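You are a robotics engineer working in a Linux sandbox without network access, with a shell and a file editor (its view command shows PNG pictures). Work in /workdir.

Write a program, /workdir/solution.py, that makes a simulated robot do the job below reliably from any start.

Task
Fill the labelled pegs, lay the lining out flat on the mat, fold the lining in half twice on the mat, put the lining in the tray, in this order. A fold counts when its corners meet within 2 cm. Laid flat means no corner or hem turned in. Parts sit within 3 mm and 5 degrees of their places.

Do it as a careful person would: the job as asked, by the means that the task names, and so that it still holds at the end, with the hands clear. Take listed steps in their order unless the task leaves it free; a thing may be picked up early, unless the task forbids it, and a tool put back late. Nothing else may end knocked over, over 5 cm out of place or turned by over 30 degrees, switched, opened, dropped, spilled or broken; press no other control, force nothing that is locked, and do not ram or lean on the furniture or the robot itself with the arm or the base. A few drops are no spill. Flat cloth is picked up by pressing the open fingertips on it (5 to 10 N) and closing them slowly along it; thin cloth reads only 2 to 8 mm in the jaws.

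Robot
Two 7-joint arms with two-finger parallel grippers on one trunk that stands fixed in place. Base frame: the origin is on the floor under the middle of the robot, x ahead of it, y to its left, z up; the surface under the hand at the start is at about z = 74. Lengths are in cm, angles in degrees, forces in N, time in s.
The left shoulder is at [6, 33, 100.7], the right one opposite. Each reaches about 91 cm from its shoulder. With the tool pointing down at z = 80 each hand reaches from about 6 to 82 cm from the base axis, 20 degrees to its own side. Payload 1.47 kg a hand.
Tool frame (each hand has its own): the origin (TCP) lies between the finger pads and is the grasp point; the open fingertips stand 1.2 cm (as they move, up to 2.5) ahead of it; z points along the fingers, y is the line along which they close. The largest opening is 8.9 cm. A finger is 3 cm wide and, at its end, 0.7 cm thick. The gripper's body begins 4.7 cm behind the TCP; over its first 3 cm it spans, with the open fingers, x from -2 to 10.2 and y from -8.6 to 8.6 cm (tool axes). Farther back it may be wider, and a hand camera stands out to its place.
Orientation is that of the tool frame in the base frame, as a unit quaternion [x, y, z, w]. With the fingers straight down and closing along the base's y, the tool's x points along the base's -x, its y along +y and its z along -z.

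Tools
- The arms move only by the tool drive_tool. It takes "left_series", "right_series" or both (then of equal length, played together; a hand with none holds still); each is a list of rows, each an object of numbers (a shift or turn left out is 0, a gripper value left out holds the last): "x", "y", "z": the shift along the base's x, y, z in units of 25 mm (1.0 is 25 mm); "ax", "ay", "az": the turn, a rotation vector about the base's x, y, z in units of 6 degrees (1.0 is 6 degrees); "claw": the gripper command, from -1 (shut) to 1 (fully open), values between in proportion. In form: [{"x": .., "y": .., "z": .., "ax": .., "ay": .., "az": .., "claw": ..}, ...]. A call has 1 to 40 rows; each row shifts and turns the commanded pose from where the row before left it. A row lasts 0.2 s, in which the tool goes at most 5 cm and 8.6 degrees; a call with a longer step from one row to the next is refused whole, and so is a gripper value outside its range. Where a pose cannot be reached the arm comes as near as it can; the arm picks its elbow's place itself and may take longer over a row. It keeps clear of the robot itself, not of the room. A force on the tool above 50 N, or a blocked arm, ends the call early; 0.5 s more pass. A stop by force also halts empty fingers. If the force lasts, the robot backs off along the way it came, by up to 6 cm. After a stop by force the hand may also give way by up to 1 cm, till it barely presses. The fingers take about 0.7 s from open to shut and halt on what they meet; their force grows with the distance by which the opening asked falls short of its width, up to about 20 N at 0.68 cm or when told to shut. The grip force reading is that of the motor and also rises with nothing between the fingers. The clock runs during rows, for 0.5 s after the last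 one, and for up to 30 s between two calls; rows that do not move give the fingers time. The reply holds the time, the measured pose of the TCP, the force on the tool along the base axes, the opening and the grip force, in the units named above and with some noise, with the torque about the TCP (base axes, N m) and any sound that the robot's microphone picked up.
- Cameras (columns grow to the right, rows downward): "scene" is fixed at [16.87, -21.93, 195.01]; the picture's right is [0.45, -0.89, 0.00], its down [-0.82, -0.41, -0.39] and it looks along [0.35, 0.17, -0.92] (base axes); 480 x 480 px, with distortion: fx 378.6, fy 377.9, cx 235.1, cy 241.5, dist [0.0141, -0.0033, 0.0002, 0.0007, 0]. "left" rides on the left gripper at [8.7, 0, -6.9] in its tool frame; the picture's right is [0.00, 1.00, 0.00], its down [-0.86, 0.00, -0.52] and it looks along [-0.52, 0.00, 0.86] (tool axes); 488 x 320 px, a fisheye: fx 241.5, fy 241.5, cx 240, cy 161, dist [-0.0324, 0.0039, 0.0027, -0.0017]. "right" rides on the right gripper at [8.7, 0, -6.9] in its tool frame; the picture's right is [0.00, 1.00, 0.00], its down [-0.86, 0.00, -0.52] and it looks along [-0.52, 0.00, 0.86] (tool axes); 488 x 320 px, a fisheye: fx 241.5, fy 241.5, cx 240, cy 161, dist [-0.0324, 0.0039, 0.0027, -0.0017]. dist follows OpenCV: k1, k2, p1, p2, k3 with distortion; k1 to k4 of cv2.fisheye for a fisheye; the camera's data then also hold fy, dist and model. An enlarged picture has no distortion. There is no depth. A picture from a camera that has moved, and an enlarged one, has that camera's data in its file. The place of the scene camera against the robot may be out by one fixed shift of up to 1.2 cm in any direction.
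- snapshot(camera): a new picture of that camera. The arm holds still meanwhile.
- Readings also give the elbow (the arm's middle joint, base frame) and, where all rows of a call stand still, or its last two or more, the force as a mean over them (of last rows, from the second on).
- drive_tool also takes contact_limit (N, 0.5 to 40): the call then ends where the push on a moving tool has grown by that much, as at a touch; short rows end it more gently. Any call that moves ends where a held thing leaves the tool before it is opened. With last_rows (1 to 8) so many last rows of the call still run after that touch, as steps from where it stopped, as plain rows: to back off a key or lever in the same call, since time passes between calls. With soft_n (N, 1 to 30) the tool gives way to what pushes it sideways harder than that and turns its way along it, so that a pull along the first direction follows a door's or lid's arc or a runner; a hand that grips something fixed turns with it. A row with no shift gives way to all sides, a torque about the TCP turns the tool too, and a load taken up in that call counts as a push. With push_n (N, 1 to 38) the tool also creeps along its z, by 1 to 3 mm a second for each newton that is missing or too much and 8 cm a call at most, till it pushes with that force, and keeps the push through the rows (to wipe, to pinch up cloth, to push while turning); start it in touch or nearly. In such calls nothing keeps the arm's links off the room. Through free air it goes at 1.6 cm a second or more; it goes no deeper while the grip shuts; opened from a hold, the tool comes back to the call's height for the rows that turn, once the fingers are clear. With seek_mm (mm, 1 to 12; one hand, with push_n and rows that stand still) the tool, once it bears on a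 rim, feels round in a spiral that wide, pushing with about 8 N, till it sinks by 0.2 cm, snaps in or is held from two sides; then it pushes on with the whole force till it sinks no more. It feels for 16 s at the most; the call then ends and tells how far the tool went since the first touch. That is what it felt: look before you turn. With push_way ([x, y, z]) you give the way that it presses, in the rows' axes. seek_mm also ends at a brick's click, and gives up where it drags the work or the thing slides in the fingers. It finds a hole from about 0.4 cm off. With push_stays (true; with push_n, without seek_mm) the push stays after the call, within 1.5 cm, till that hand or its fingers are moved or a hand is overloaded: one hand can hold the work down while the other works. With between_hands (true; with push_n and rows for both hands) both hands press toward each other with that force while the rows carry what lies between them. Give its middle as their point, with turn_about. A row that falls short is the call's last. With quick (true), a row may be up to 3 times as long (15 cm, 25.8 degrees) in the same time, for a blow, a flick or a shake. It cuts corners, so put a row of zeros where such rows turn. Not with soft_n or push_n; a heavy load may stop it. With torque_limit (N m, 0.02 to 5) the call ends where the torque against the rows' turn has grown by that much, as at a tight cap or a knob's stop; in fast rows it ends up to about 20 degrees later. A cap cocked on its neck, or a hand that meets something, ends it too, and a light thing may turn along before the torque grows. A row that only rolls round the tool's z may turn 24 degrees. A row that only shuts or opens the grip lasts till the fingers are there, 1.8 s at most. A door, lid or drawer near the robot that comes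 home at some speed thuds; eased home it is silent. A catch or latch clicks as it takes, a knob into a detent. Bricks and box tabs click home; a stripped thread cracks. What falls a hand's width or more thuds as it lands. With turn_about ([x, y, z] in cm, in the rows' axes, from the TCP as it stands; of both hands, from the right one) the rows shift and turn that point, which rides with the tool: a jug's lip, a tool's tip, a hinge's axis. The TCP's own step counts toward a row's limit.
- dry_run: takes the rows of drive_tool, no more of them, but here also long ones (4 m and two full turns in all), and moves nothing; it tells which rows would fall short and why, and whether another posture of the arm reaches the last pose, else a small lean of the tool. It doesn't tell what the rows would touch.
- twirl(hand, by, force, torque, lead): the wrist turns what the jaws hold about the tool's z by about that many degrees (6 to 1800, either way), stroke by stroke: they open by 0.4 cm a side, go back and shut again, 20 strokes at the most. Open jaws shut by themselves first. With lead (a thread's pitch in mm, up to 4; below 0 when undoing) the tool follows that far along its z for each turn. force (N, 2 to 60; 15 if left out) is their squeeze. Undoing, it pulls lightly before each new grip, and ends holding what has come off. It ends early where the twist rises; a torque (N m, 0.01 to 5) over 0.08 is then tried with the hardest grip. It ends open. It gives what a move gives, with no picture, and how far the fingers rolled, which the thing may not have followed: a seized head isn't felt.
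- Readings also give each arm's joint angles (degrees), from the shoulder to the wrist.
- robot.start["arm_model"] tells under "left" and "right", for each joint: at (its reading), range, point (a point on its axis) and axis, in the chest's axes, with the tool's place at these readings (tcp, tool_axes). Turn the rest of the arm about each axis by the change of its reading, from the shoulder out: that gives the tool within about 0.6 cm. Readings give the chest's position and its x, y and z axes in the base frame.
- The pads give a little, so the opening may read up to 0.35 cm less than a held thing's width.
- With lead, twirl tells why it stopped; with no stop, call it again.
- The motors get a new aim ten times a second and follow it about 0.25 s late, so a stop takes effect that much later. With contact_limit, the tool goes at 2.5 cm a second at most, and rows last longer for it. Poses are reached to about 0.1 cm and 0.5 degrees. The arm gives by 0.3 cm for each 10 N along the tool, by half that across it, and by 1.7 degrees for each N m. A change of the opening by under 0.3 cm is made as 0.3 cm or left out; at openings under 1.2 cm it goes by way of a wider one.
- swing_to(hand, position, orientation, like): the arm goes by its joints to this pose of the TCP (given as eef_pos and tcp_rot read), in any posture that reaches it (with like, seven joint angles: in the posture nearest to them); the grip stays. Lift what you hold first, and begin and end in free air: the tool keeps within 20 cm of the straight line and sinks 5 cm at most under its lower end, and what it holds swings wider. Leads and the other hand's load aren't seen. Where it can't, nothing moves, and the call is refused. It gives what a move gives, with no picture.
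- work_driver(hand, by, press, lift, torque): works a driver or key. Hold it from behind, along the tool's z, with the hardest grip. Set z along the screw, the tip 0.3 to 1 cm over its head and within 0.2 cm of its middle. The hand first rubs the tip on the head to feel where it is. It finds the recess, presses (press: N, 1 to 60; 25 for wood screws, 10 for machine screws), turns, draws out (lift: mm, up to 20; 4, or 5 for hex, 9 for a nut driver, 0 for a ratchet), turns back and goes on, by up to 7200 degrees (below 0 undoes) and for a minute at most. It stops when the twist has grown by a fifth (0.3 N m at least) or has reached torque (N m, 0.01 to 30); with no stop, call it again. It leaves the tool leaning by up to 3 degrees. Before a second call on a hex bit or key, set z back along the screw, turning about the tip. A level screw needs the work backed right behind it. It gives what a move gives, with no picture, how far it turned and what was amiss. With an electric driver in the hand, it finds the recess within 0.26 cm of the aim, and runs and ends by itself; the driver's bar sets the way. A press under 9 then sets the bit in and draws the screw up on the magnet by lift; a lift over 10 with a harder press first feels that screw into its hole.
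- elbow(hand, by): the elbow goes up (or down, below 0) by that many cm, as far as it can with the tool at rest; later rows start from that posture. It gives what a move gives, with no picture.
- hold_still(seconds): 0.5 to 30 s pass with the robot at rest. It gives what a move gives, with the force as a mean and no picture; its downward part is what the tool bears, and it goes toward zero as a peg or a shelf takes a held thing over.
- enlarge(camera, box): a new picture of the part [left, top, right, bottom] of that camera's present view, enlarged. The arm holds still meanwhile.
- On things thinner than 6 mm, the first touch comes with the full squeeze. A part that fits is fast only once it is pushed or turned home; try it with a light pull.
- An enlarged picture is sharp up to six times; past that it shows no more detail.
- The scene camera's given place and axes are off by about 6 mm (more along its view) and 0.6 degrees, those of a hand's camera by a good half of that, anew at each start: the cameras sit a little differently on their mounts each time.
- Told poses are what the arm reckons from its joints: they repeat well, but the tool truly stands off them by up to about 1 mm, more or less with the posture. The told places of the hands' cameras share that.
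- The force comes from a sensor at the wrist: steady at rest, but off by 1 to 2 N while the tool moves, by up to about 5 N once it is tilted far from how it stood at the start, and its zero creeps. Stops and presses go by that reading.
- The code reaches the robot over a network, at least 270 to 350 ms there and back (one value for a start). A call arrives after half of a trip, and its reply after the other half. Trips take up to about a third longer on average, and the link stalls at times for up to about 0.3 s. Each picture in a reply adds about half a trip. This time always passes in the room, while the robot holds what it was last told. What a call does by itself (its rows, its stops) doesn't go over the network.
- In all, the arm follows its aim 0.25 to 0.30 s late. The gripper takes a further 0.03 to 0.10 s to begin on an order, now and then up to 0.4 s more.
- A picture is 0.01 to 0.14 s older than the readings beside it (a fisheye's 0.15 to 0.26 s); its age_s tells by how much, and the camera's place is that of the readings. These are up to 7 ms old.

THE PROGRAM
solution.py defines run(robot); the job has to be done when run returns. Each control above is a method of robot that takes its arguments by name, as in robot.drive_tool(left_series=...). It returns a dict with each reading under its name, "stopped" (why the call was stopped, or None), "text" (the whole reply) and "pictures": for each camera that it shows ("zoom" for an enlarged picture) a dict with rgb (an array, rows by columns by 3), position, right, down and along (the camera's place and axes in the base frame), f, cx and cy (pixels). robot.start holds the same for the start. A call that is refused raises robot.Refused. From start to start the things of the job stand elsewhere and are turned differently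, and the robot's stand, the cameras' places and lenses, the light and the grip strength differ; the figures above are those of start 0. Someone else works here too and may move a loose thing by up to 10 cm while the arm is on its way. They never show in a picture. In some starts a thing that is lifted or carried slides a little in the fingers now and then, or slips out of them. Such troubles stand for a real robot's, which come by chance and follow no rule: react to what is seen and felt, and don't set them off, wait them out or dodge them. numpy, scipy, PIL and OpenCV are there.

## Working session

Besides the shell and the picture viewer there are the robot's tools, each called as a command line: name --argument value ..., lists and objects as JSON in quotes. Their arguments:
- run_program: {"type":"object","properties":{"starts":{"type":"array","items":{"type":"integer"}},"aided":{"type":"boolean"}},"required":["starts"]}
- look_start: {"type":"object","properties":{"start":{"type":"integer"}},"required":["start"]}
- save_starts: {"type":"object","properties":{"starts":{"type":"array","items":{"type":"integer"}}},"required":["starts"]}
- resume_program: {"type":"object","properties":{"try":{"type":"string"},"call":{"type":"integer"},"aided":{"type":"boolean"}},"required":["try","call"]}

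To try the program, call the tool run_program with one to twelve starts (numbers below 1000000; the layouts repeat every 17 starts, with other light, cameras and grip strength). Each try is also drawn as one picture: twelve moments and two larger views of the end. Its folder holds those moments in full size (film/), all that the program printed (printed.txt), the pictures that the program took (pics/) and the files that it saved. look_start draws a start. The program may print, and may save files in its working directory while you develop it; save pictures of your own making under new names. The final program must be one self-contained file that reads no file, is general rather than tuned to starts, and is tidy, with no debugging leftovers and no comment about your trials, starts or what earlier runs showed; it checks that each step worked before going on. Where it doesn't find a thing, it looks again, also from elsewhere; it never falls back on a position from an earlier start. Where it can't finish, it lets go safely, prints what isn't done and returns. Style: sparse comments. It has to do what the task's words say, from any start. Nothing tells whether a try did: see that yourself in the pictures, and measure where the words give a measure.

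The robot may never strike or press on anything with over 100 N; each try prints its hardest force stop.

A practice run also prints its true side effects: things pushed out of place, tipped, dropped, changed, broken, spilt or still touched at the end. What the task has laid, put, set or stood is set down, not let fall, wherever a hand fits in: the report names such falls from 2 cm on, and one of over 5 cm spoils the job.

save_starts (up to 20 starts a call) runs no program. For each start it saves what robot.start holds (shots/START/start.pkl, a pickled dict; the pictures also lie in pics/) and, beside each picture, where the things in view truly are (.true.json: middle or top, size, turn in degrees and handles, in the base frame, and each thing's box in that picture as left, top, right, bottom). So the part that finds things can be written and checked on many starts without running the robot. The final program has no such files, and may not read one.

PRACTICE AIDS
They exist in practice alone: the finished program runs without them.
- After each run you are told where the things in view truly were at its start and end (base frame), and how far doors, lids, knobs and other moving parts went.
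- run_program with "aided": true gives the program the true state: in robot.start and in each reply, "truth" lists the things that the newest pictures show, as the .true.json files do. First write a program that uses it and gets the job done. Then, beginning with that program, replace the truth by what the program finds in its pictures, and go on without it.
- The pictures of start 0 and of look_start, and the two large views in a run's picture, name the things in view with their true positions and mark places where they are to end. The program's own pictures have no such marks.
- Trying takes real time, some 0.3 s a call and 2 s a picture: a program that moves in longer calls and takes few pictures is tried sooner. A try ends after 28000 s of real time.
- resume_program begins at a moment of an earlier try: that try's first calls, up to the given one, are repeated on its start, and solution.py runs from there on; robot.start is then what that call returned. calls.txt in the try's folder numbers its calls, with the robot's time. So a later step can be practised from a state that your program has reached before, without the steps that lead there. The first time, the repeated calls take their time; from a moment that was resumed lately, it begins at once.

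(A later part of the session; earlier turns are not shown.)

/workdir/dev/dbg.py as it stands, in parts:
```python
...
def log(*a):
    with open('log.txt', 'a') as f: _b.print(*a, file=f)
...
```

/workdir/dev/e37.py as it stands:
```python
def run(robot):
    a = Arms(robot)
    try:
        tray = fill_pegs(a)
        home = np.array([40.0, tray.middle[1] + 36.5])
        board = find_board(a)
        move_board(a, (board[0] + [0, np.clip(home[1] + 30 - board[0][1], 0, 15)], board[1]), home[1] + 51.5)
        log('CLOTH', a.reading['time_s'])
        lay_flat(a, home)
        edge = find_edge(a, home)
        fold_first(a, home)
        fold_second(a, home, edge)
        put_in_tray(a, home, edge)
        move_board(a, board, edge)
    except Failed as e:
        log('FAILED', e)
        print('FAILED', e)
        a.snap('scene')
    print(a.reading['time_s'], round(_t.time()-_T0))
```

run_program --starts '[34,35,36,37,38,39,41,42,43,44,46,50]' --aided true

```text
start 34: the program ran to its end; ended at 2021 s after 801 calls; force stops 0; side effects: none; picture: runs/062_start34/film.png
truly, at the start (base frame, cm): spool of red thread middle [36.8, 11.4, 75.6], turned 52.0 degrees; roll of teal binding middle [26.4, 38.6, 75.5], turned -125.0 degrees; roll of black webbing middle [32.6, 28.5, 76.0], turned 158.0 degrees; lining middle [57.3, 28.3, 76.0], its own corners [[54.2, 32.3, 74.1], [47.8, 23.8, 75.5], [66.3, 27.6, 74.1], [61.6, 40.3, 74.1]], 24% lying open; mat top [54.5, -8.0, 74.0], turned -90.0 degrees; tray top [37.7, -42.0, 74.5], turned -90.0 degrees; leaflet middle [74.5, -19.9, 87.3], turned -85.0 degrees; trimmings board middle [30.0, 25.5, 74.4], turned -90.0 degrees; tray middle [41.5, -42.0, 76.5], turned -90.0 degrees
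truly, at the end (base frame, cm): spool of red thread middle [52.8, -33.8, 79.3], turned 177.0 degrees; roll of teal binding middle [52.8, -42.0, 77.8], turned -174.0 degrees; roll of black webbing middle [52.9, -50.2, 78.0], turned 65.0 degrees; lining middle [51.3, -5.9, 74.6], its own corners [[36.6, -9.8, 74.3], [58.8, 16.8, 74.6], [35.3, -2.8, 75.1], [56.1, -24.2, 74.3]], 49% lying open; mat top [54.5, -8.0, 74.0], turned -90.0 degrees; tray top [37.7, -42.0, 74.5], turned -90.0 degrees; leaflet middle [74.5, -19.9, 87.3], turned -85.0 degrees; tray middle [41.5, -42.0, 76.5], turned -90.0 degrees; trimmings board middle [30.2, 36.3, 74.4], turned -90.0 degrees
FAILED the lining does not lie flat
2020.5 6332

start 35: the program ran to its end; ended at 1434 s after 579 calls; force stops 0; side effects: none; picture: runs/062_start35/film.png
truly, at the start (base frame, cm): spool of red thread middle [27.6, 8.7, 75.6], turned -1.0 degrees; roll of teal binding middle [34.1, 38.4, 75.5], turned -111.0 degrees; roll of black webbing middle [33.4, 24.6, 76.0], turned -105.0 degrees; lining middle [55.8, 19.5, 75.9], its own corners [[51.1, 24.7, 74.1], [47.3, 11.3, 76.0], [65.6, 21.2, 74.1], [57.8, 33.3, 74.1]], 25% lying open; mat top [54.5, -8.0, 74.0], turned -90.0 degrees; tray top [37.7, -42.0, 74.5], turned -90.0 degrees; trimmings board middle [30.0, 25.5, 74.4], turned -90.0 degrees; leaflet middle [73.4, -6.8, 87.3], turned -97.0 degrees; tray middle [41.5, -42.0, 76.5], turned -90.0 degrees
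truly, at the end (base frame, cm): spool of red thread middle [52.9, -33.8, 79.3], turned 118.0 degrees; roll of teal binding middle [52.8, -41.9, 77.8], turned -114.0 degrees; roll of black webbing middle [52.9, -50.2, 78.0], turned -104.0 degrees; lining middle [54.6, -7.1, 75.2], its own corners [[57.3, 9.6, 74.1], [56.1, -24.9, 74.1], [55.9, -18.3, 75.4], [53.2, 12.1, 74.6]], 33% lying open; mat top [54.5, -8.0, 74.0], turned -90.0 degrees; tray top [37.7, -42.0, 74.5], turned -90.0 degrees; trimmings board middle [29.8, 35.9, 74.4], turned -91.0 degrees; leaflet middle [73.4, -6.8, 87.3], turned -97.0 degrees; tray middle [41.5, -42.0, 76.5], turned -90.0 degrees
FAILED the lining does not lie flat
1433.5 4435

start 36: the program ran to its end; ended at 818 s after 344 calls; force stops 0; side effects: none; picture: runs/062_start36/film.png
truly, at the start (base frame, cm): spool of red thread middle [24.6, 10.0, 75.6], turned 156.0 degrees; roll of teal binding middle [26.1, 38.2, 75.6], turned -152.0 degrees; roll of black webbing middle [26.6, 25.4, 76.0], turned -176.0 degrees; lining middle [59.5, 25.7, 76.0], its own corners [[56.2, 33.2, 74.1], [50.1, 19.7, 75.5], [70.0, 24.0, 74.1], [59.2, 37.8, 74.1]], 28% lying open; mat top [54.5, -8.0, 74.0], turned -90.0 degrees; tray top [37.7, -42.0, 74.5], turned -90.0 degrees; leaflet middle [71.2, -19.8, 87.3], turned -86.0 degrees; trimmings board middle [30.1, 26.3, 74.4], turned -91.0 degrees; tray middle [41.5, -42.0, 76.5], turned -90.0 degrees
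truly, at the end (base frame, cm): spool of red thread middle [52.8, -33.8, 79.3], turned 4.0 degrees; roll of teal binding middle [52.8, -42.1, 77.8], turned -155.0 degrees; roll of black webbing middle [52.7, -50.2, 78.0], turned -177.0 degrees; lining middle [36.7, -19.5, 74.5], its own corners [[43.4, -9.0, 74.4], [43.7, -8.8, 74.2], [43.1, -8.9, 74.1], [43.4, -11.6, 75.0]], 27% lying open; mat top [54.5, -8.0, 74.0], turned -90.0 degrees; tray top [37.7, -42.0, 74.5], turned -90.0 degrees; tray middle [41.5, -42.0, 76.5], turned -90.0 degrees; trimmings board middle [30.2, 36.2, 74.4], turned -91.0 degrees; leaflet middle [71.2, -19.8, 87.3], turned -86.0 degrees
FAILED the lining is not in the fingers
817.2 1710

start 37: the program ran to its end; ended at 665 s after 279 calls; force stops 0; side effects: none; picture: runs/062_start37/film.png
truly, at the start (base frame, cm): spool of red thread middle [31.9, 15.8, 77.3], turned -26.0 degrees; roll of teal binding middle [30.8, 33.3, 75.8], turned 163.0 degrees; roll of black webbing middle [32.5, 22.4, 76.0], turned -97.0 degrees; lining middle [49.7, 19.2, 76.0], its own corners [[46.0, 21.7, 74.1], [41.8, 11.9, 75.5], [58.5, 20.5, 74.1], [52.6, 33.4, 74.1]], 28% lying open; mat top [54.5, -8.0, 74.0], turned -90.0 degrees; tray top [37.7, -42.0, 74.5], turned -90.0 degrees; trimmings board middle [30.6, 25.5, 74.4], turned -102.0 degrees
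truly, at the end (base frame, cm): spool of red thread middle [52.8, -33.9, 79.3], turned -29.0 degrees; roll of teal binding middle [52.8, -42.0, 77.8], turned 165.0 degrees; roll of black webbing middle [52.9, -50.2, 78.0], turned -98.0 degrees; lining middle [37.8, -41.2, 74.9], its own corners [[45.3, -31.7, 74.9], [45.6, -31.7, 74.7], [45.2, -31.8, 74.6], [45.0, -31.9, 75.2]], 27% lying open; mat top [54.5, -8.0, 74.0], turned -90.0 degrees; tray top [37.7, -42.0, 74.5], turned -90.0 degrees; trimmings board middle [31.0, 25.4, 74.4], turned -101.0 degrees; tray middle [41.5, -42.0, 76.5], turned -90.0 degrees; leaflet middle [77.5, -13.3, 87.3], turned -72.0 degrees
664.6 1460

start 38: the program ran to its end; ended at 1021 s after 379 calls; force stops 0; side effects: none; picture: runs/062_start38/film.png
truly, at the start (base frame, cm): spool of red thread middle [26.7, 31.0, 77.3], turned 154.0 degrees; roll of teal binding middle [32.2, 24.8, 75.8], turned 177.0 degrees; roll of black webbing middle [34.9, 35.3, 75.8], turned -101.0 degrees; lining middle [48.8, 28.2, 76.0], its own corners [[46.3, 34.2, 74.1], [39.2, 22.3, 75.5], [59.5, 27.5, 74.1], [50.2, 40.6, 74.1]], 27% lying open; mat top [54.5, 2.0, 74.0], turned -90.0 degrees; tray top [37.7, -32.0, 74.5], turned -90.0 degrees; trimmings board middle [30.0, 35.5, 74.4], turned -90.0 degrees; leaflet middle [75.9, -5.5, 87.3], turned -78.0 degrees; tray middle [41.5, -32.0, 76.5], turned -90.0 degrees
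truly, at the end (base frame, cm): spool of red thread middle [52.9, -23.8, 79.3], turned 154.0 degrees; roll of teal binding middle [52.9, -32.0, 77.8], turned 178.0 degrees; roll of black webbing middle [52.8, -40.1, 78.0], turned -98.0 degrees; lining middle [37.2, -31.5, 75.0], its own corners [[46.8, -24.5, 74.8], [42.2, -20.8, 74.6], [43.7, -21.2, 75.1], [43.8, -21.3, 76.0]], 27% lying open; mat top [54.5, 2.0, 74.0], turned -90.0 degrees; tray top [37.7, -32.0, 74.5], turned -90.0 degrees; tray middle [41.5, -32.0, 76.5], turned -90.0 degrees; trimmings board middle [29.6, 35.8, 74.4], turned -91.0 degrees; teal cord lock barrel middle [56.0, -64.5, 76.4], turned -90.0 degrees; red cord lock barrel middle [62.0, -64.5, 76.4], turned -90.0 degrees; barrel block middle [62.0, -64.5, 74.6], turned -90.0 degrees
1020.5 2526

start 39: the program ran to its end; ended at 649 s after 260 calls; force stops 0; side effects: none; picture: runs/062_start39/film.png
truly, at the start (base frame, cm): spool of red thread middle [33.0, 14.8, 77.3], turned -70.0 degrees; roll of teal binding middle [26.0, 13.3, 75.6], turned -110.0 degrees; roll of black webbing middle [27.3, 29.9, 76.0], turned -117.0 degrees; lining middle [52.3, 17.8, 76.0], its own corners [[47.2, 23.8, 74.1], [44.7, 9.4, 75.7], [61.7, 19.9, 74.1], [51.0, 29.6, 74.1]], 26% lying open; mat top [54.5, -8.0, 74.0], turned -90.0 degrees; tray top [37.7, -42.0, 74.5], turned -90.0 degrees; leaflet middle [73.4, -17.4, 87.3], turned -74.0 degrees; trimmings board middle [30.0, 25.5, 74.4], turned -90.0 degrees; tray middle [41.5, -42.0, 76.5], turned -90.0 degrees
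truly, at the end (base frame, cm): spool of red thread middle [52.8, -33.8, 79.3], turned -68.0 degrees; roll of teal binding middle [52.9, -42.1, 77.8], turned -116.0 degrees; roll of black webbing middle [52.9, -50.3, 78.0], turned -101.0 degrees; lining middle [38.0, -41.7, 74.9], its own corners [[45.6, -32.1, 74.6], [45.2, -32.7, 75.6], [45.5, -31.7, 74.8], [45.7, -32.3, 74.7]], 25% lying open; mat top [54.5, -8.0, 74.0], turned -90.0 degrees; tray top [37.7, -42.0, 74.5], turned -90.0 degrees; tray middle [41.5, -42.0, 76.5], turned -90.0 degrees; trimmings board middle [29.8, 25.6, 74.4], turned -90.0 degrees; leaflet middle [73.4, -17.4, 87.3], turned -74.0 degrees
648.0 1344

start 41: the program ran to its end; ended at 1434 s after 520 calls; force stops 0; side effects: none; picture: runs/062_start41/film.png
truly, at the start (base frame, cm): spool of red thread middle [30.4, 17.8, 77.3], turned -140.0 degrees; roll of teal binding middle [32.0, 33.5, 75.8], turned 10.0 degrees; roll of black webbing middle [29.0, 25.2, 76.0], turned -87.0 degrees; lining middle [58.3, 17.6, 76.2], its own corners [[54.8, 20.4, 74.1], [49.1, 11.4, 75.3], [68.8, 13.7, 74.1], [61.6, 31.1, 74.1]], 26% lying open; mat top [54.5, -8.0, 74.0], turned -90.0 degrees; tray top [37.7, -42.0, 74.5], turned -90.0 degrees; leaflet middle [69.2, -9.2, 87.3], turned -90.0 degrees; trimmings board middle [29.0, 25.6, 74.4], turned -87.0 degrees; tray middle [41.5, -42.0, 76.5], turned -90.0 degrees
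truly, at the end (base frame, cm): spool of red thread middle [52.9, -33.8, 79.3], turned -141.0 degrees; roll of teal binding middle [52.8, -41.9, 77.8], turned 9.0 degrees; roll of black webbing middle [52.8, -50.1, 78.0], turned -86.0 degrees; lining middle [41.9, -5.3, 74.4], its own corners [[26.6, 14.8, 74.8], [27.7, -24.1, 75.7], [55.4, -25.2, 74.1], [56.8, 13.2, 75.3]], 90% lying open; mat top [54.5, -8.0, 74.0], turned -90.0 degrees; tray top [37.7, -42.0, 74.5], turned -90.0 degrees; leaflet middle [69.2, -9.2, 87.3], turned -90.0 degrees; tray middle [41.5, -42.0, 76.5], turned -90.0 degrees; trimmings board middle [28.6, 36.6, 74.4], turned -87.0 degrees
FAILED the lining does not lie flat
1433.6 4129

start 42: the program ran to its end; ended at 870 s after 339 calls; force stops 0; side effects: none; picture: runs/062_start42/film.png
truly, at the start (base frame, cm): spool of red thread middle [29.0, 15.7, 77.3], turned -22.0 degrees; roll of teal binding middle [33.2, 33.9, 75.8], turned -131.0 degrees; roll of black webbing middle [28.1, 24.0, 76.0], turned -95.0 degrees; lining middle [53.4, 21.0, 75.9], its own corners [[50.8, 27.0, 74.1], [45.5, 14.3, 75.6], [64.7, 20.9, 74.1], [58.5, 33.0, 74.1]], 26% lying open; mat top [54.5, -8.0, 74.0], turned -90.0 degrees; tray top [37.7, -42.0, 74.5], turned -90.0 degrees; leaflet middle [70.5, -6.9, 87.3], turned -89.0 degrees; trimmings board middle [30.0, 25.5, 74.4], turned -90.0 degrees; tray middle [41.5, -42.0, 76.5], turned -90.0 degrees
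truly, at the end (base frame, cm): spool of red thread middle [52.9, -33.7, 79.3], turned -25.0 degrees; roll of teal binding middle [52.9, -42.0, 77.8], turned -127.0 degrees; roll of black webbing middle [52.8, -50.2, 78.0], turned -95.0 degrees; lining middle [38.7, -13.6, 74.4], its own corners [[46.8, -4.4, 75.0], [47.2, -4.9, 74.1], [46.8, -4.1, 74.1], [46.7, -7.1, 75.4]], 27% lying open; mat top [54.5, -8.0, 74.0], turned -90.0 degrees; tray top [37.7, -42.0, 74.5], turned -90.0 degrees; tray middle [41.5, -42.0, 76.5], turned -90.0 degrees; trimmings board middle [30.1, 36.4, 74.4], turned -90.0 degrees; leaflet middle [70.5, -6.9, 87.3], turned -89.0 degrees
FAILED the lining is not in the fingers
868.9 2069

start 43: the program ran to its end; ended at 1705 s after 629 calls; force stops 0; side effects: none; picture: runs/062_start43/film.png
truly, at the start (base frame, cm): spool of red thread middle [34.4, 19.8, 75.6], turned 18.0 degrees; roll of teal binding middle [34.5, 43.0, 75.6], turned -114.0 degrees; roll of black webbing middle [29.5, 33.0, 76.0], turned 20.0 degrees; lining middle [58.5, 28.3, 75.7], its own corners [[55.3, 31.4, 74.1], [49.3, 21.6, 75.4], [68.2, 28.7, 74.1], [64.6, 42.1, 74.1]], 30% lying open; mat top [54.5, 2.0, 74.0], turned -90.0 degrees; tray top [37.7, -32.0, 74.5], turned -90.0 degrees; trimmings board middle [30.0, 35.5, 74.4], turned -90.0 degrees; leaflet middle [74.2, -9.5, 87.3], turned -108.0 degrees
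truly, at the end (base frame, cm): spool of red thread middle [52.8, -23.8, 79.3], turned -35.0 degrees; roll of teal binding middle [52.8, -32.0, 77.8], turned -110.0 degrees; roll of black webbing middle [52.9, -40.2, 78.0], turned 15.0 degrees; lining middle [42.6, 4.0, 74.2], its own corners [[56.9, 25.4, 74.2], [59.5, -12.9, 76.2], [28.5, -17.3, 74.1], [25.9, 21.3, 75.9]], 100% lying open; mat top [54.5, 2.0, 74.0], turned -90.0 degrees; tray top [37.7, -32.0, 74.5], turned -90.0 degrees; leaflet middle [74.2, -9.5, 87.3], turned -108.0 degrees; trimmings board middle [29.9, 46.4, 74.4], turned -90.0 degrees; tray middle [41.5, -32.0, 76.5], turned -90.0 degrees
FAILED the lining does not lie flat
1704.8 5470

start 44: the program ran to its end; ended at 1565 s after 572 calls; force stops 0; side effects: none; picture: runs/062_start44/film.png
truly, at the start (base frame, cm): spool of red thread middle [37.6, 13.3, 75.6], turned -107.0 degrees; roll of teal binding middle [34.0, 36.0, 75.8], turned 70.0 degrees; roll of black webbing middle [32.4, 23.5, 76.0], turned 143.0 degrees; lining middle [48.5, 19.6, 76.2], its own corners [[46.4, 22.2, 74.1], [40.5, 13.5, 75.6], [59.1, 18.1, 74.1], [52.4, 32.1, 74.1]], 24% lying open; mat top [54.5, -8.0, 74.0], turned -90.0 degrees; tray top [37.7, -42.0, 74.5], turned -90.0 degrees; trimmings board middle [30.7, 26.1, 74.4], turned -95.0 degrees; leaflet middle [71.0, -21.0, 87.3], turned -86.0 degrees
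truly, at the end (base frame, cm): spool of red thread middle [52.8, -33.8, 79.3], turned 178.0 degrees; roll of teal binding middle [52.7, -42.0, 77.8], turned 68.0 degrees; roll of black webbing middle [52.8, -50.3, 78.0], turned 143.0 degrees; lining middle [42.6, -5.1, 74.3], its own corners [[53.5, 12.9, 74.1], [56.1, -23.8, 75.3], [24.9, -23.5, 74.1], [28.2, 13.6, 74.7]], 88% lying open; mat top [54.5, -8.0, 74.0], turned -90.0 degrees; tray top [37.7, -42.0, 74.5], turned -90.0 degrees; tray middle [41.5, -42.0, 76.5], turned -90.0 degrees; trimmings board middle [30.6, 36.6, 74.4], turned -94.0 degrees; leaflet middle [71.0, -21.0, 87.3], turned -86.0 degrees
FAILED the lining does not lie flat
1564.5 5203

start 46: the program ran to its end; ended at 671 s after 262 calls; force stops 0; side effects: none; picture: runs/062_start46/film.png
truly, at the start (base frame, cm): spool of red thread middle [29.5, 4.7, 75.6], turned 2.0 degrees; roll of teal binding middle [33.7, 29.9, 75.8], turned -101.0 degrees; roll of black webbing middle [30.6, 21.0, 76.0], turned 17.0 degrees; lining middle [49.4, 23.9, 76.2], its own corners [[45.4, 28.2, 74.1], [41.6, 17.0, 75.8], [57.6, 23.8, 74.1], [54.3, 35.5, 74.1]], 22% lying open; mat top [54.5, -8.0, 74.0], turned -90.0 degrees; tray top [37.7, -42.0, 74.5], turned -90.0 degrees; trimmings board middle [32.1, 21.5, 74.4], turned -101.0 degrees; leaflet middle [73.7, -18.8, 87.3], turned -101.0 degrees; tray middle [41.5, -42.0, 76.5], turned -90.0 degrees
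truly, at the end (base frame, cm): spool of red thread middle [52.8, -33.8, 79.3], turned 149.0 degrees; roll of teal binding middle [52.8, -42.0, 77.8], turned -103.0 degrees; roll of black webbing middle [52.9, -50.2, 78.0], turned 16.0 degrees; lining middle [37.5, -41.4, 74.9], its own corners [[45.0, -31.8, 74.6], [44.9, -32.2, 75.3], [45.0, -31.6, 74.8], [45.1, -31.9, 74.7]], 27% lying open; mat top [54.5, -8.0, 74.0], turned -90.0 degrees; tray top [37.7, -42.0, 74.5], turned -90.0 degrees; tray middle [41.5, -42.0, 76.5], turned -90.0 degrees; trimmings board middle [31.7, 21.8, 74.4], turned -101.0 degrees; leaflet middle [73.7, -18.8, 87.3], turned -101.0 degrees
669.8 1471

start 50: the program ran to its end; ended at 964 s after 404 calls; force stops 0; side effects: none; picture: runs/062_start50/film.png
truly, at the start (base frame, cm): spool of red thread middle [30.9, 14.9, 75.6], turned -179.0 degrees; roll of teal binding middle [31.2, 43.5, 75.8], turned 135.0 degrees; roll of black webbing middle [29.5, 31.3, 76.0], turned -88.0 degrees; lining middle [49.6, 28.8, 76.0], its own corners [[47.3, 34.5, 74.1], [41.3, 23.6, 76.3], [60.6, 25.6, 74.1], [57.5, 40.7, 74.1]], 24% lying open; mat top [54.5, -3.0, 74.0], turned -90.0 degrees; tray top [37.7, -37.0, 74.5], turned -90.0 degrees; trimmings board middle [29.5, 31.7, 74.4], turned -88.0 degrees; leaflet middle [75.5, -12.8, 87.3], turned -86.0 degrees; tray middle [41.5, -37.0, 76.5], turned -90.0 degrees
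truly, at the end (base frame, cm): spool of red thread middle [52.9, -28.8, 79.3], turned -126.0 degrees; roll of teal binding middle [52.7, -37.0, 77.8], turned 139.0 degrees; roll of black webbing middle [52.8, -45.1, 78.0], turned -85.0 degrees; lining middle [38.1, -4.5, 74.3], its own corners [[46.2, 4.7, 74.4], [46.2, 4.9, 74.2], [46.0, 4.9, 74.1], [45.9, 4.3, 74.6]], 25% lying open; mat top [54.5, -3.0, 74.0], turned -90.0 degrees; tray top [37.7, -37.0, 74.5], turned -90.0 degrees; tray middle [41.5, -37.0, 76.5], turned -90.0 degrees; trimmings board middle [28.9, 41.5, 74.4], turned -90.0 degrees; leaflet middle [75.5, -12.8, 87.3], turned -86.0 degrees
FAILED the lining is not in the fingers
963.8 2273
```

```bash
cd /workdir
cat > dev/steps.py <<'E'
import sys,re
# steps.py run start... : one line per look
for s in sys.argv[2:]:
    t=open(f'/workdir/runs/{sys.argv[1]}_start{s}/log.txt').read()
    t=t[t.find('CLOTH'):] if 'CLOTH' in t else t
    print('==',s)
    for blk in t.split('[LOOK]')[1:]:
        L=blk.split('\n'); tm=L[0].split()[0]; op=L[0].split()[-1]
        m=re.search(r"share (\S+) lack (\[.*?\]) skew (\S+) hem (\S+) (spread)? ?(\[.*\])",blk)
        st=re.search(r'STEP (\S+)',blk); tr=re.findall(r'(?:TROUBLE|FAILED) (.*)',blk)
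        gaps=re.findall(r'gap (\d+\.\d)\n',blk); ex=[x[:60] for x in re.findall(r'!! \S+ (.*)',blk) if 'blocked' in x or 'force' in x or 'left the' in x]
        d=f"{m[1][:4]} {re.sub(' +',' ',m[2])} k{m[3]} h{m[4]} "+re.sub(r"[\[\]',]|/0\.\d+","",m[6]) if m and float(m[1])>0.66 else (m[1][:4] if m else '')
        print(tm[1:-2],op,d,'>',st[1] if st else 'FLAT',*gaps,*[x.replace('the lining ','') for x in tr],*ex)
    for l in re.findall(r'^(?:FLAT|FOLD1|FOLD2|TURNED|TRAY) .*',t,re.M): print('  ',l[:l.find('[[')])
E
python3 dev/steps.py 062 37 39 46 36 38 42 50
```

```text
== 37
233 0.28 0.29 > open 46.4 29.1
337 0.81 0.80 [4.2 1. 3.6 0. ] k-0.6 h1.5 -0.3/87 -1.1/73 -1.8/61 +0.3/85 > comb
379 0.78 0.78 [5. 0.2 7.2 0. ] k-1.8 h1.3 +0.2/91 -1.2/72 -0.7/139 +0.1/90 > stretch
395 0.91 0.90 [1.2 0. 3.8 0.2] k0.9 h1.0 +0.3/89 +0.4/93 -0.1/98 +0.1/90 > stretch
411 0.99 0.94 [0. 1. 0.3 1.1] k-2.0 h0.4 +0.4/87 +0.3/86 +0.0/89 +0.4/83 > stretch
428 1.0 0.97 [0. 0.3 0. 0.7] k0.4 h0.2 +0.4/88 +0.3/89 +0.1/88 +0.3/88 > FLAT
   FLAT t 458.2 gaps [39.6, 39.5, 32.7, 32.3, 50.9, 51.5] open 1.0 top 74.7 
   FOLD1 t 488.9 gaps [39.6, 39.6, 0.8, 0.4, 39.4, 39.8] open 0.52 top 75.5 
   FOLD2 t 555.9 gaps [0.4, 0.9, 0.4, 0.4, 0.6, 0.8] open 0.26 top 75.9 
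   TURNED t 590.6 gaps [0.4, 0.8, 0.4, 0.4, 0.5, 0.8] open 0.26 top 75.9 
   TRAY t 637.8 gaps [0.4, 0.6, 0.5, 0.4, 0.3, 0.8] open 0.27 top 76.4 
== 39
215 0.26 0.27 > open 40.0 28.1
321 0.97 0.98 [0. 0.2 0.3 1.3] k0.7 h0.3 -0.3/92 +0.2/90 +0.6/89 +0.2/98 > comb
364 0.84 0.83 [ 6.3 -1. 3.3 0.8] k2.3 h1.0 +0.1/93 +0.4/86 -0.9/90 +0.1/95 > stretch
381 0.87 0.86 [ 5.2 0.7 -0.2 1.2] k-3.2 h0.7 +0.2/91 -1.6/66 +0.4/91 -0.5/77 > stretch
397 1.0 0.99 [-0.4 -0. -0.2 0.5] k-0.7 h0.2 +0.2/90 +0.1/92 +0.3/90 +0.2/84 > FLAT
   FLAT t 427.5 gaps [39.4, 39.3, 32.7, 32.1, 51.5, 50.4] open 1.0 top 74.6 
   FOLD1 t 460.3 gaps [39.5, 39.5, 0.6, 0.9, 40.0, 39.0] open 0.51 top 75.1 
   FOLD2 t 534.2 gaps [1.0, 1.3, 0.6, 1.3, 0.8, 1.2] open 0.25 top 76.1 
   TURNED t 570.8 gaps [1.0, 1.2, 0.5, 1.2, 0.7, 1.2] open 0.27 top 76.1 
   TRAY t 619.0 gaps [1.2, 0.6, 0.2, 1.3, 0.5, 1.1] open 0.25 top 76.7 
== 46
202 0.22 0.22 > open is out of reach
248 0.32 0.33 > open 36.4 30.6
346 0.81 0.80 [6.5 0. 2.3 0.4] k-1.5 h0.6 -0.9/97 +0.1/90 -0.2/109 -1.0/78 > comb
394 0.81 0.79 [ 6.6 -0. 4.1 1.1] k0.7 h1.6 +0.1/95 +0.1/87 -0.1/109 +0.0/94 > stretch
410 0.96 0.94 [ 2.9 0.6 -0. 0.5] k-2.3 h0.3 +0.1/96 -0.3/87 +0.2/93 +0.2/87 > stretch
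427 1.0 0.99 [ 0. 0.5 -0.1 0.5] k-0.3 h0.1 +0.2/92 +0.1/89 +0.1/92 +0.1/89 > FLAT
   FLAT t 457.0 gaps [39.8, 39.2, 32.5, 32.3, 51.0, 51.2] open 1.0 top 75.3 
   FOLD1 t 484.4 gaps [39.8, 39.4, 0.6, 1.1, 39.7, 39.5] open 0.52 top 75.2 
   FOLD2 t 558.1 gaps [0.9, 1.0, 0.4, 0.8, 0.6, 1.2] open 0.26 top 77.4 
   TURNED t 593.8 gaps [1.0, 0.9, 0.3, 0.8, 0.5, 1.2] open 0.26 top 77.5 
   TRAY t 641.7 gaps [0.8, 0.3, 0.2, 0.8, 0.3, 0.7] open 0.27 top 77.1 
== 36
302 0.28 0.30 > open 40.5 28.2
401 0.73 0.72 [-2.1 11.6 3.5 7.5] k6.0 h1.8 +0.4/84 +0.0/94 -0.2/132 +0.5/81 > open 46.1 31.0
500 0.81 0.86 [0. 1.6 5. 1.4] k1.3 h1.6 +0.4/88 -4.2/54 +0.7/85 -0.8/74 > comb
547 0.78 0.79 [7. 1.8 4.4 0. ] k-0.3 h1.5 +0.2/93 -0.4/109 -0.5/86 +0.1/94 > stretch
563 0.95 0.94 [-0. 0.5 3.4 0.5] k-0.3 h0.6 +0.4/89 -0.3/85 +0.1/98 +0.2/94 > stretch
579 0.98 0.97 [-0.1 0.1 1.4 0.5] k0.7 h0.3 +0.3/89 -0.3/102 +0.1/92 +0.3/93 > 1
608 0.98 0.97 [-0.1 0.4 1.6 0.5] k0.9 h0.2 +0.3/90 +0.1/90 +0.1/93 +0.2/94 > stretch
624 1.0 0.99 [0.1 0. 0. 0.3] k0.1 h0.2 +0.3/90 +0.1/89 +0.3/87 +0.2/90 > FLAT is not in the fingers stopped in row 13 (right hand): the held thing left the tool
   FLAT t 654.1 gaps [39.4, 39.4, 32.1, 31.9, 50.6, 50.9] open 1.0 top 74.9 
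   FOLD1 t 680.8 gaps [39.4, 39.5, 0.6, 0.7, 39.4, 39.5] open 0.5 top 75.3 
   FOLD2 t 749.4 gaps [0.2, 1.0, 0.7, 0.7, 0.8, 0.8] open 0.27 top 75.6 
   TURNED t 786.1 gaps [0.2, 0.9, 0.6, 0.6, 0.8, 0.7] open 0.26 top 75.5 
== 38
202 0.27 0.28 > open 44.0 30.8
298 0.82 0.80 [7.6 0. 3.1 0.5] k0.1 h0.6 -0.6/101 +0.3/89 -0.8/83 -0.9/84 > comb
341 0.8 0.77 [ 5.5 -0.5 5.6 0.8] k-0.4 h2.4 +0.3/90 -0.9/84 -0.0/90 +0.1/92 > open 44.6 27.2
455 0.51 0.48 > open 36.0 no long hem lies bare
538 0.4 0.38 > open 29.4 no long hem lies bare
614 0.77 0.80 [4.2 2.4 1.7 5.8] k-4.2 h1.4 +0.6/96 -1.3/111 +0.1/97 +0.1/91 > comb is not in the fingers
643 0.75 0.79 [3.1 1.5 3.2 4.9] k-3.2 h1.4 +0.5/94 -0.8/82 -0.1/111 +0.1/93 > stretch
660 0.7 0.71 [7.9 0. 3.1 5.9] k6.7 h1.0 -15.0/17 +0.2/95 +0.5/82 +0.1/94 > stretch
680 0.87 0.86 [2.9 0. 1.7 1.4] k-2.5 h0.2 -0.3/110 +0.5/86 +0.1/92 -0.4/81 > 0
705 0.81 0.83 [5.5 0. 1.6 2.8] k2.2 h1.4 -1.0/85 +0.3/97 +0.1/90 +0.3/83 > comb
756 0.75 0.73 [7.1 0. 7.9 0.2] k1.2 h1.2 +0.4/88 -0.5/93 -0.4/80 +0.4/91 > stretch
772 0.99 0.96 [1.8 0.5 0. 0.2] k0.4 h0.3 +0.5/88 +0.3/92 +0.4/90 +0.4/89 > stretch
790 1.0 0.99 [0.2 0.2 0. 0. ] k-0.5 h0.1 +0.5/88 +0.2/89 +0.4/91 +0.4/89 > FLAT
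   FLAT t 821.6 gaps [39.4, 39.4, 32.2, 31.8, 50.4, 51.1] open 1.0 top 74.6 
   FOLD1 t 853.9 gaps [39.6, 39.4, 0.7, 1.8, 39.0, 40.0] open 0.51 top 77.0 
   FOLD2 t 923.1 gaps [2.0, 1.4, 1.1, 1.8, 0.7, 1.4] open 0.26 top 76.8 
   TURNED t 960.6 gaps [2.0, 1.5, 1.1, 1.8, 0.7, 1.4] open 0.26 top 76.7 
   TRAY t 1001.6 gaps [5.9, 0.9, 4.5, 1.6, 4.5, 2.2] open 0.27 top 76.5 
== 42
248 0.26 0.28 > open 23.8 32.4
353 0.71 0.71 [6. 1. 6.3 0. ] k0.2 h1.5 -1.0/89 -0.1/116 -1.5/91 -0.5/93 > comb
403 0.82 0.81 [ 5.5 -0. 5.9 0.1] k-0.5 h0.6 +0.1/98 -0.4/102 -0.4/101 +0.3/89 > stretch
420 0.8 0.80 [ 4.9 -0.1 5.5 1.4] k3.8 h0.8 +0.3/84 +0.2/95 -2.0/73 +0.3/89 > stretch
437 0.86 0.86 [3.2 0. 2.4 0.8] k-1.4 h0.6 +0.2/88 +0.6/83 -2.2/78 -0.7/74 > 2
467 0.92 0.91 [ 4. -0.6 -0.3 0.4] k1.3 h0.8 +0.2/88 +0.3/86 -1.8/81 -0.4/80 > 3
490 0.92 0.91 [ 4. -0.6 -0.3 0.3] k1.0 h0.8 +0.2/88 +0.4/87 -1.7/82 -0.3/80 > open 42.9 32.1
592 0.8 0.80 [6.9 0. 3.3 0.6] k-0.9 h0.4 -1.3/104 +0.2/88 +0.2/91 -2.4/77 > comb
637 0.79 0.77 [7.4 0. 5.8 0.8] k1.2 h0.8 +0.5/92 -0.3/99 -0.8/87 +0.1/96 > stretch
654 0.77 0.79 [8.8 0. 2.1 2.2] k-3.0 h1.0 +0.6/93 +0.1/93 +0.1/95 -0.3/77 > stretch
670 0.99 0.98 [0.4 0.3 0. 0.5] k0.3 h0.5 +0.5/89 +0.2/95 +0.2/90 +0.1/84 > FLAT is not in the fingers stopped in row 9 (right hand): the held thing left the tool;
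   FLAT t 700.1 gaps [39.1, 39.6, 32.6, 32.1, 51.1, 50.8] open 0.99 top 74.8 
   FOLD1 t 727.0 gaps [39.2, 39.7, 0.4, 0.8, 39.8, 39.1] open 0.53 top 75.3 
   FOLD2 t 800.8 gaps [0.8, 1.5, 0.8, 0.9, 0.7, 1.5] open 0.25 top 75.7 
   TURNED t 838.3 gaps [0.8, 1.4, 0.9, 0.9, 0.6, 1.4] open 0.26 top 75.5 
== 50
309 0.24 0.25 > open 40.0 33.5
411 0.87 0.86 [3.1 0. 1.8 1.8] k-1.3 h0.3 +0.6/97 +0.1/90 -0.7/127 -0.4/108 > comb
453 0.82 0.82 [6.6 0. 3. 0.5] k1.0 h1.0 +0.2/94 +0.2/90 -1.2/114 +0.3/88 > stretch
470 0.87 0.86 [4.6 0.4 0. 1.2] k-5.2 h0.3 +0.2/94 -4.8/37 -0.6/120 -0.7/75 > stretch
485 1.0 0.95 [ 0.3 0.6 -0. 0.6] k0.1 h0.2 +0.4/89 +0.3/88 -1.0/112 +0.4/84 > 2
515 0.98 0.95 [0. 0.9 0.4 0.3] k0.9 h0.5 +0.4/88 +0.2/88 -0.8/116 +0.4/85 > open 43.7 no long hem lies bare
593 0.53 0.50 > open 42.9 32.3
687 0.82 0.79 [6.5 0.7 2.8 0. ] k-0.8 h0.3 -1.5/98 +0.0/91 +0.5/89 -1.2/80 > comb
729 0.83 0.82 [5.2 0. 4.7 0.3] k1.4 h1.0 -0.8/97 +0.5/86 -1.3/77 +0.2/89 > stretch
745 0.95 0.92 [3.1 0.1 0. 1.7] k-3.1 h0.3 +0.7/94 +0.2/85 +0.5/86 +0.4/84 > stretch
762 1.0 0.97 [0.5 0.8 0. 1.1] k-0.2 h0.2 +0.7/86 +0.1/91 +0.6/85 +0.3/87 > stretch
779 1.0 0.98 [0.1 0. 0. 0.7] k0.1 h0.2 +0.7/86 +0.0/90 +0.4/87 +0.1/88 > FLAT is not in the fingers stopped in row 4 (right hand): the held thing left the tool;
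   FLAT t 807.8 gaps [39.4, 39.7, 32.5, 32.7, 51.2, 51.4] open 1.0 top 75.1 
   FOLD1 t 834.2 gaps [39.1, 39.8, 0.4, 0.6, 39.7, 39.2] open 0.52 top 75.6 
   FOLD2 t 900.2 gaps [0.2, 0.6, 0.4, 0.4, 0.5, 0.6] open 0.26 top 75.7 
   TURNED t 934.8 gaps [0.3, 0.7, 0.5, 0.2, 0.4, 0.7] open 0.26 top 75.6 
```

```bash
cd /workdir; python3 dev/steps.py 062 34 35 41 43 44
```

```text
== 34
340 0.24 0.25 > open is not in the fingers
365 0.24 0.24 > open 39.4 26.4
467 0.75 0.77 [1.9 5.4 3.1 2. ] k2.6 h1.4 -1.1/78 -12.5/16 +0.3/90 +0.1/89 > comb is not in the fingers stopped in row 2 (left hand): the held thing left the tool; 
499 0.74 0.76 [3.8 6.3 3.3 1.7] k2.5 h1.1 -1.0/81 -1.2/72 +0.2/96 +0.0/90 > open 45.4 no long hem lies bare
577 0.44 0.41 > open 39.4 32.5
679 0.44 0.44 > open 30.9 no long hem lies bare
769 0.27 0.25 > open is not in the fingers stopped in row 23 (left hand): the held thing left the tool;
803 0.24 0.23 > open is out of reach
853 0.3 0.30 > open 38.3 no long hem lies bare
928 0.37 0.34 > open 45.5 no long hem lies bare
1007 0.33 0.31 > open 44.5 26.4
1112 0.77 0.79 [1.8 2.7 3.3 1.8] k3.5 h2.5 -1.7/62 -0.9/125 +0.1/91 -0.5/80 > open 36.6 no corner of is in reach
1188 0.44 0.41 > open 38.4 no long hem lies bare
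1275 0.48 0.46 > open 34.1 no long hem lies bare
1347 0.43 0.40 > open 38.0 no long hem lies bare
1426 0.49 0.45 > open 35.0 39.5 no long hem lies bare
1543 0.3 0.28 > open 33.9 no long hem lies bare
1625 0.42 0.43 > open 35.2 no long hem lies bare
1700 0.41 0.42 > open 36.8 no long hem lies bare
1781 0.41 0.38 > open 34.5 no long hem lies bare
1858 0.4 0.37 > open 39.0 no long hem lies bare
1946 0.52 0.50 > open 40.2 no long hem lies bare does not lie flat
== 35
204 0.25 0.28 > open 41.6 no long hem lies bare
279 0.65 0.63 > open 42.9 34.2
383 0.77 0.77 [8.6 0. 4.1 0.4] k1.3 h0.3 -0.4/92 +0.2/87 +0.4/88 +0.1/97 > comb
429 0.86 0.65 > open 46.6 29.3 cannot be carried there
522 0.27 0.20 > open 35.9 33.8 cannot be carried there
619 0.27 0.22 > open no corner of is in reach
664 0.19 0.21 > open no corner of is in reach
700 0.2 0.21 > open is not in the fingers stopped in row 5 (left hand): the held thing left the tool; 
729 0.2 0.21 > open is not in the fingers
749 0.2 0.21 > open is not in the fingers
769 0.21 0.22 > open is not in the fingers
790 0.2 0.22 > open is out of reach
833 0.34 0.37 > open 32.7 no long hem lies bare
910 0.32 0.31 > open 43.6 no long hem lies bare
995 0.45 0.30 > open 35.0 30.3 cannot be carried there
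1096 0.28 0.25 > open 37.1 30.9 cannot be carried there
1189 0.3 0.32 > open is out of reach
1231 0.34 0.34 > open 36.9 no long hem lies bare
1317 0.68 0.44 > open 38.5 29.1 cannot be carried there
1423 0.33 0.28 > open no corner of is in reach
1427 0.33 0.29 > open no corner of is in reach
1432 0.33 0.29 > open no corner of is in reach does not lie flat
== 41
190 0.26 0.27 > open 34.4 35.1
301 0.55 0.51 > open 40.1 28.2
403 0.69 0.69 [9.7 5.8 0.4 1.1] k-3.5 h2.5 +0.5/85 -0.1/122 +0.1/86 -2.5/47 > open 38.1 28.0
506 0.84 0.82 [2.3 0.4 5.9 0. ] k-1.6 h1.5 -0.1/103 -3.3/54 -0.4/100 +0.2/87 > comb
554 0.75 0.73 [4.3 0. 9.9 0.4] k-3.1 h2.0 +0.1/93 -0.8/84 -0.2/95 +0.2/89 > stretch
570 0.8 0.79 [0. 0. 8. 2.2] k-0.4 h1.7 +0.2/82 -1.0/79 +0.4/84 +0.2/90 > stretch
587 0.65 0.66 [4.6 0.6 6.6 7.4] k2.6 h2.3 -0.3/95 -0.9/81 -0.8/78 +0.1/92 > open 33.6 no long hem lies bare
677 0.41 0.40 > open 43.4 27.1
792 0.79 0.80 [4. 0.3 6.2 0.1] k-0.7 h2.5 +0.2/86 -0.5/130 +0.2/82 +0.2/88 > open 43.4 28.0
900 0.79 0.80 [2.3 2.3 3.8 2.4] k0.6 h0.7 +0.5/91 -4.6/46 -0.2/99 -1.7/66 > comb
947 0.75 0.75 [6.4 3. 6.3 0. ] k1.3 h0.8 +0.0/90 -0.1/78 -0.1/103 +0.2/89 > stretch
963 0.84 0.86 [2.3 1.9 0. 1.8] k-5.3 h0.7 +0.1/95 -1.6/66 +0.1/90 -0.7/71 > stretch
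980 0.98 0.94 [1. 0.8 0. 1.2] k1.4 h0.3 +0.1/90 +0.7/85 +0.2/85 +0.3/86 > stretch
996 0.98 0.94 [0. 0.4 0.3 1.1] k-2.0 h0.4 +0.1/90 -0.8/78 +0.1/89 +0.3/81 > 1
1024 0.97 0.94 [0. 0.3 0.3 1.3] k-2.2 h0.3 +0.1/90 -0.6/78 +0.1/90 +0.3/82 > open 40.0 no long hem lies bare
1105 0.48 0.44 > open 40.8 no long hem lies bare
1189 0.44 0.40 > open 40.7 35.1
1299 0.73 0.69 [11.2 2. 5. 0. ] k-3.1 h0.1 -0.0/111 +0.7/84 +0.5/91 -0.3/80 > comb
1341 0.87 0.86 [3.5 0. 2. 0.8] k0.2 h1.1 -1.3/95 -1.7/72 -1.5/77 +0.1/88 > stretch
1358 0.95 0.94 [1.7 0.1 0. 0.1] k-2.6 h0.2 -1.3/94 -1.2/75 +0.3/91 +0.2/85 > stretch
1374 1.0 0.98 [0. 0.8 0.3 0. ] k0.4 h0.1 -1.4/91 +0.7/84 +0.1/92 +0.0/89 > 0
1398 1.0 0.98 [0.1 0.8 0.3 0. ] k0.2 h0.2 -0.9/86 +0.7/85 +0.0/94 +0.1/88 > comb does not lie flat
== 43
260 0.3 0.31 > open 37.8 no long hem lies bare
336 0.61 0.57 > open 43.8 26.4
439 0.79 0.78 [5.6 2.4 5.3 0. ] k-1.3 h2.1 +0.0/92 +0.1/89 -1.9/59 +0.1/91 > open 45.8 29.8
544 0.83 0.81 [-2.2 9.7 -2.5 7.7] k1.4 h2.2 -0.5/75 +0.1/88 -0.3/102 -0.8/99 > open 35.4 no long hem lies bare
628 0.44 0.42 > open 28.2 is not in the fingers stopped in row 2 (left hand): the held thing left the tool; 
723 0.33 0.33 > open is not in the fingers
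781 0.31 0.31 > open 44.6 29.7
884 0.56 0.53 > open 28.4 34.2
986 0.61 0.59 > open 41.9 is not in the fingers stopped in row 2 (left hand): the held thing left the tool; 
1084 0.64 0.63 > open 45.6 is not in the fingers
1184 0.52 0.50 > open 43.6 no long hem lies bare
1256 0.5 0.48 > open 43.3 no long hem lies bare
1350 0.49 0.45 > open 44.2 29.5
1451 0.86 0.86 [2.6 0. 5. 1.1] k3.4 h0.4 +0.4/97 -1.4/102 -1.5/68 +0.7/89 > comb
1499 0.82 0.80 [4.5 0. 5.2 0.3] k-0.1 h0.8 +0.0/93 -0.7/115 -2.8/52 -0.8/92 > stretch
1515 0.9 0.88 [0. 0.1 5.4 1. ] k4.3 h0.3 +0.2/87 -0.8/112 -1.4/67 +0.7/93 > stretch
1531 0.99 0.97 [0. 0.2 0.1 0.4] k-0.6 h0.2 +0.2/90 -0.8/108 +0.2/89 -1.5/87 > 1
1561 1.0 0.98 [0.2 0.4 0. 0.2] k-0.1 h0.3 +0.2/89 +0.4/96 +0.1/89 -1.6/85 > 3
1585 1.0 0.99 [0.3 0.3 0. 0.2] k-0.1 h0.4 +0.2/90 +0.4/97 +0.1/90 -0.8/87 > comb
1634 0.81 0.79 [ 5.9 -0.2 6.1 0.5] k0.3 h0.4 +0.1/91 -1.3/96 -0.8/83 -0.9/90 > stretch
1654 0.99 0.96 [0.9 0.3 0. 0.3] k-0.2 h0.6 +0.2/91 -0.5/100 +0.3/89 -1.4/89 > 1
1687 1.0 0.97 [0.8 0.3 0. 0.3] k0.0 h0.2 +0.2/91 +0.5/93 +0.4/88 -1.5/89 > 3 does not lie flat
== 44
216 0.24 0.23 > open 35.5 26.3
316 0.79 0.82 [2.5 4. 2.8 0. ] k1.0 h2.8 +0.5/88 -1.3/105 -0.0/152 +0.1/92 > open 43.8 no long hem lies bare
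397 0.53 0.50 > open 42.0 33.5
504 0.87 0.87 [4.2 0.2 1.4 0. ] k-2.2 h0.3 -1.1/89 +0.3/89 -1.0/93 -0.7/81 > comb
548 0.8 0.80 [6.3 0. 4.8 0.4] k0.3 h1.0 +0.2/93 +0.5/83 -1.9/82 +0.1/88 > stretch
565 0.89 0.86 [5.6 0. 0. 0.8] k-3.5 h0.3 +0.2/93 -2.7/54 -1.7/86 -0.3/79 > stretch
582 1.0 0.97 [0. 0.1 0.1 0.5] k0.1 h0.2 +0.3/89 +0.3/87 -1.6/88 +0.0/88 > 2
612 1.0 0.97 [-0.1 0.5 0.2 0.5] k0.3 h0.2 +0.3/88 +0.3/87 -1.7/87 +0.1/87 > open 41.2 26.4
724 0.67 0.70 [5.8 8.6 2.8 0. ] k-3.7 h2.7 -1.3/74 -1.0/101 +0.2/91 -0.7/77 > open 44.9 no long hem lies bare
808 0.5 0.48 > open 31.5 no long hem lies bare
886 0.37 0.34 > open 29.0 no long hem lies bare
963 0.36 0.33 > open 44.6 31.5
1066 0.42 0.39 > open is out of reach
1115 0.28 0.28 > open 36.4 no long hem lies bare
1200 0.6 0.58 > open 40.8 no long hem lies bare
1294 0.54 0.52 > open is not in the fingers stopped in row 2 (left hand): the held thing left the tool; 
1330 0.53 0.51 > open 41.7 31.8
1430 0.74 0.72 [ 7.2 1.4 6.2 -0.1] k0.2 h0.9 -3.2/57 -0.4/100 -0.2/103 +0.4/82 > comb
1480 0.77 0.77 [5.7 0.7 7.5 0. ] k-0.2 h1.8 +0.1/94 -0.3/87 -0.2/106 +0.2/90 > stretch
1497 0.84 0.85 [0.3 0. 6.1 0.5] k4.9 h1.7 -0.6/79 +0.3/88 -0.8/80 +0.1/92 > stretch
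1516 0.96 0.95 [0.8 0.3 0.6 0. ] k0.3 h1.7 +0.4/87 +0.3/90 -0.4/103 +0.1/89 > 2
1551 0.95 0.95 [0.4 0.6 3.2 0. ] k-0.4 h1.7 +0.4/87 +0.3/91 +0.5/93 +0.2/90 > stretch does not lie flat
```

```bash
cd /workdir; cat > dev/picat.py <<'E'
import sys,glob,json,re
# picat.py run tag[,tag] start... : the picture that each log line with such a tag follows (tag+ : the next picture)
run,tags=sys.argv[1:3]
for s in sys.argv[3:]:
    d=f'/workdir/runs/{run}_start{s}'
    files=[p for p in sorted(glob.glob(d+'/pics/*.png'), key=lambda p:int(p.split('/')[-1].split('_')[0])) if not p.split('/')[-1].startswith('000_')]
    calls=[float(l.split()[1]) for l in open(d+'/calls.txt') if re.search('snapshot|enlarge',l)]
    pics=list(zip(calls[::-1],files[::-1]))[::-1]
    nxt={t.rstrip('+'):t.endswith('+') for t in tags.split(',')}
    for m in re.finditer(r'^\[?('+'|'.join(nxt)+r')\]? t ?([0-9.]+)',open(d+'/log.txt').read(),re.M):
        t=float(m.group(2)); c=[p for tt,p in pics if tt>t+0.6][:1] if nxt[m[1]] else [p for tt,p in pics if tt<=t+0.6][-1:]
        if c: print(c[0])
E
python3 dev/picat.py 062 LOOK,trailed+,triangle 34 > tmp/z.txt; wc -l tmp/z.txt; cat > dev/mont2.py <<'E'
import sys,cv2,numpy as np
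out,cols,W=sys.argv[1],int(sys.argv[2]),int(sys.argv[3]); H=int(W*0.72)
ims=[]
for f in sys.argv[4:]:
    im=cv2.imread(f)
    if im.shape[:2]==(320,488): im=im[:250,70:418]
    k=min(W/im.shape[1],H/im.shape[0]); im=cv2.resize(im,None,fx=k,fy=k,interpolation=cv2.INTER_AREA)
    c=np.zeros((H,W,3),np.uint8); c[:im.shape[0],:im.shape[1]]=im[:H,:W]
    cv2.putText(c,f.split('start')[-1].split('/')[0]+':'+f.split('/')[-1][:-4],(2,12),0,0.4,(255,255,255),1); ims.append(c)
while len(ims)%cols: ims.append(ims[0]*0)
cv2.imwrite(out,np.vstack([np.hstack(ims[i:i+cols]) for i in range(0,len(ims),cols)]))
E
python3 dev/mont2.py tmp/m.png 6 260 $(tail -36 tmp/z.txt)
```

```text
59 tmp/z.txt
```

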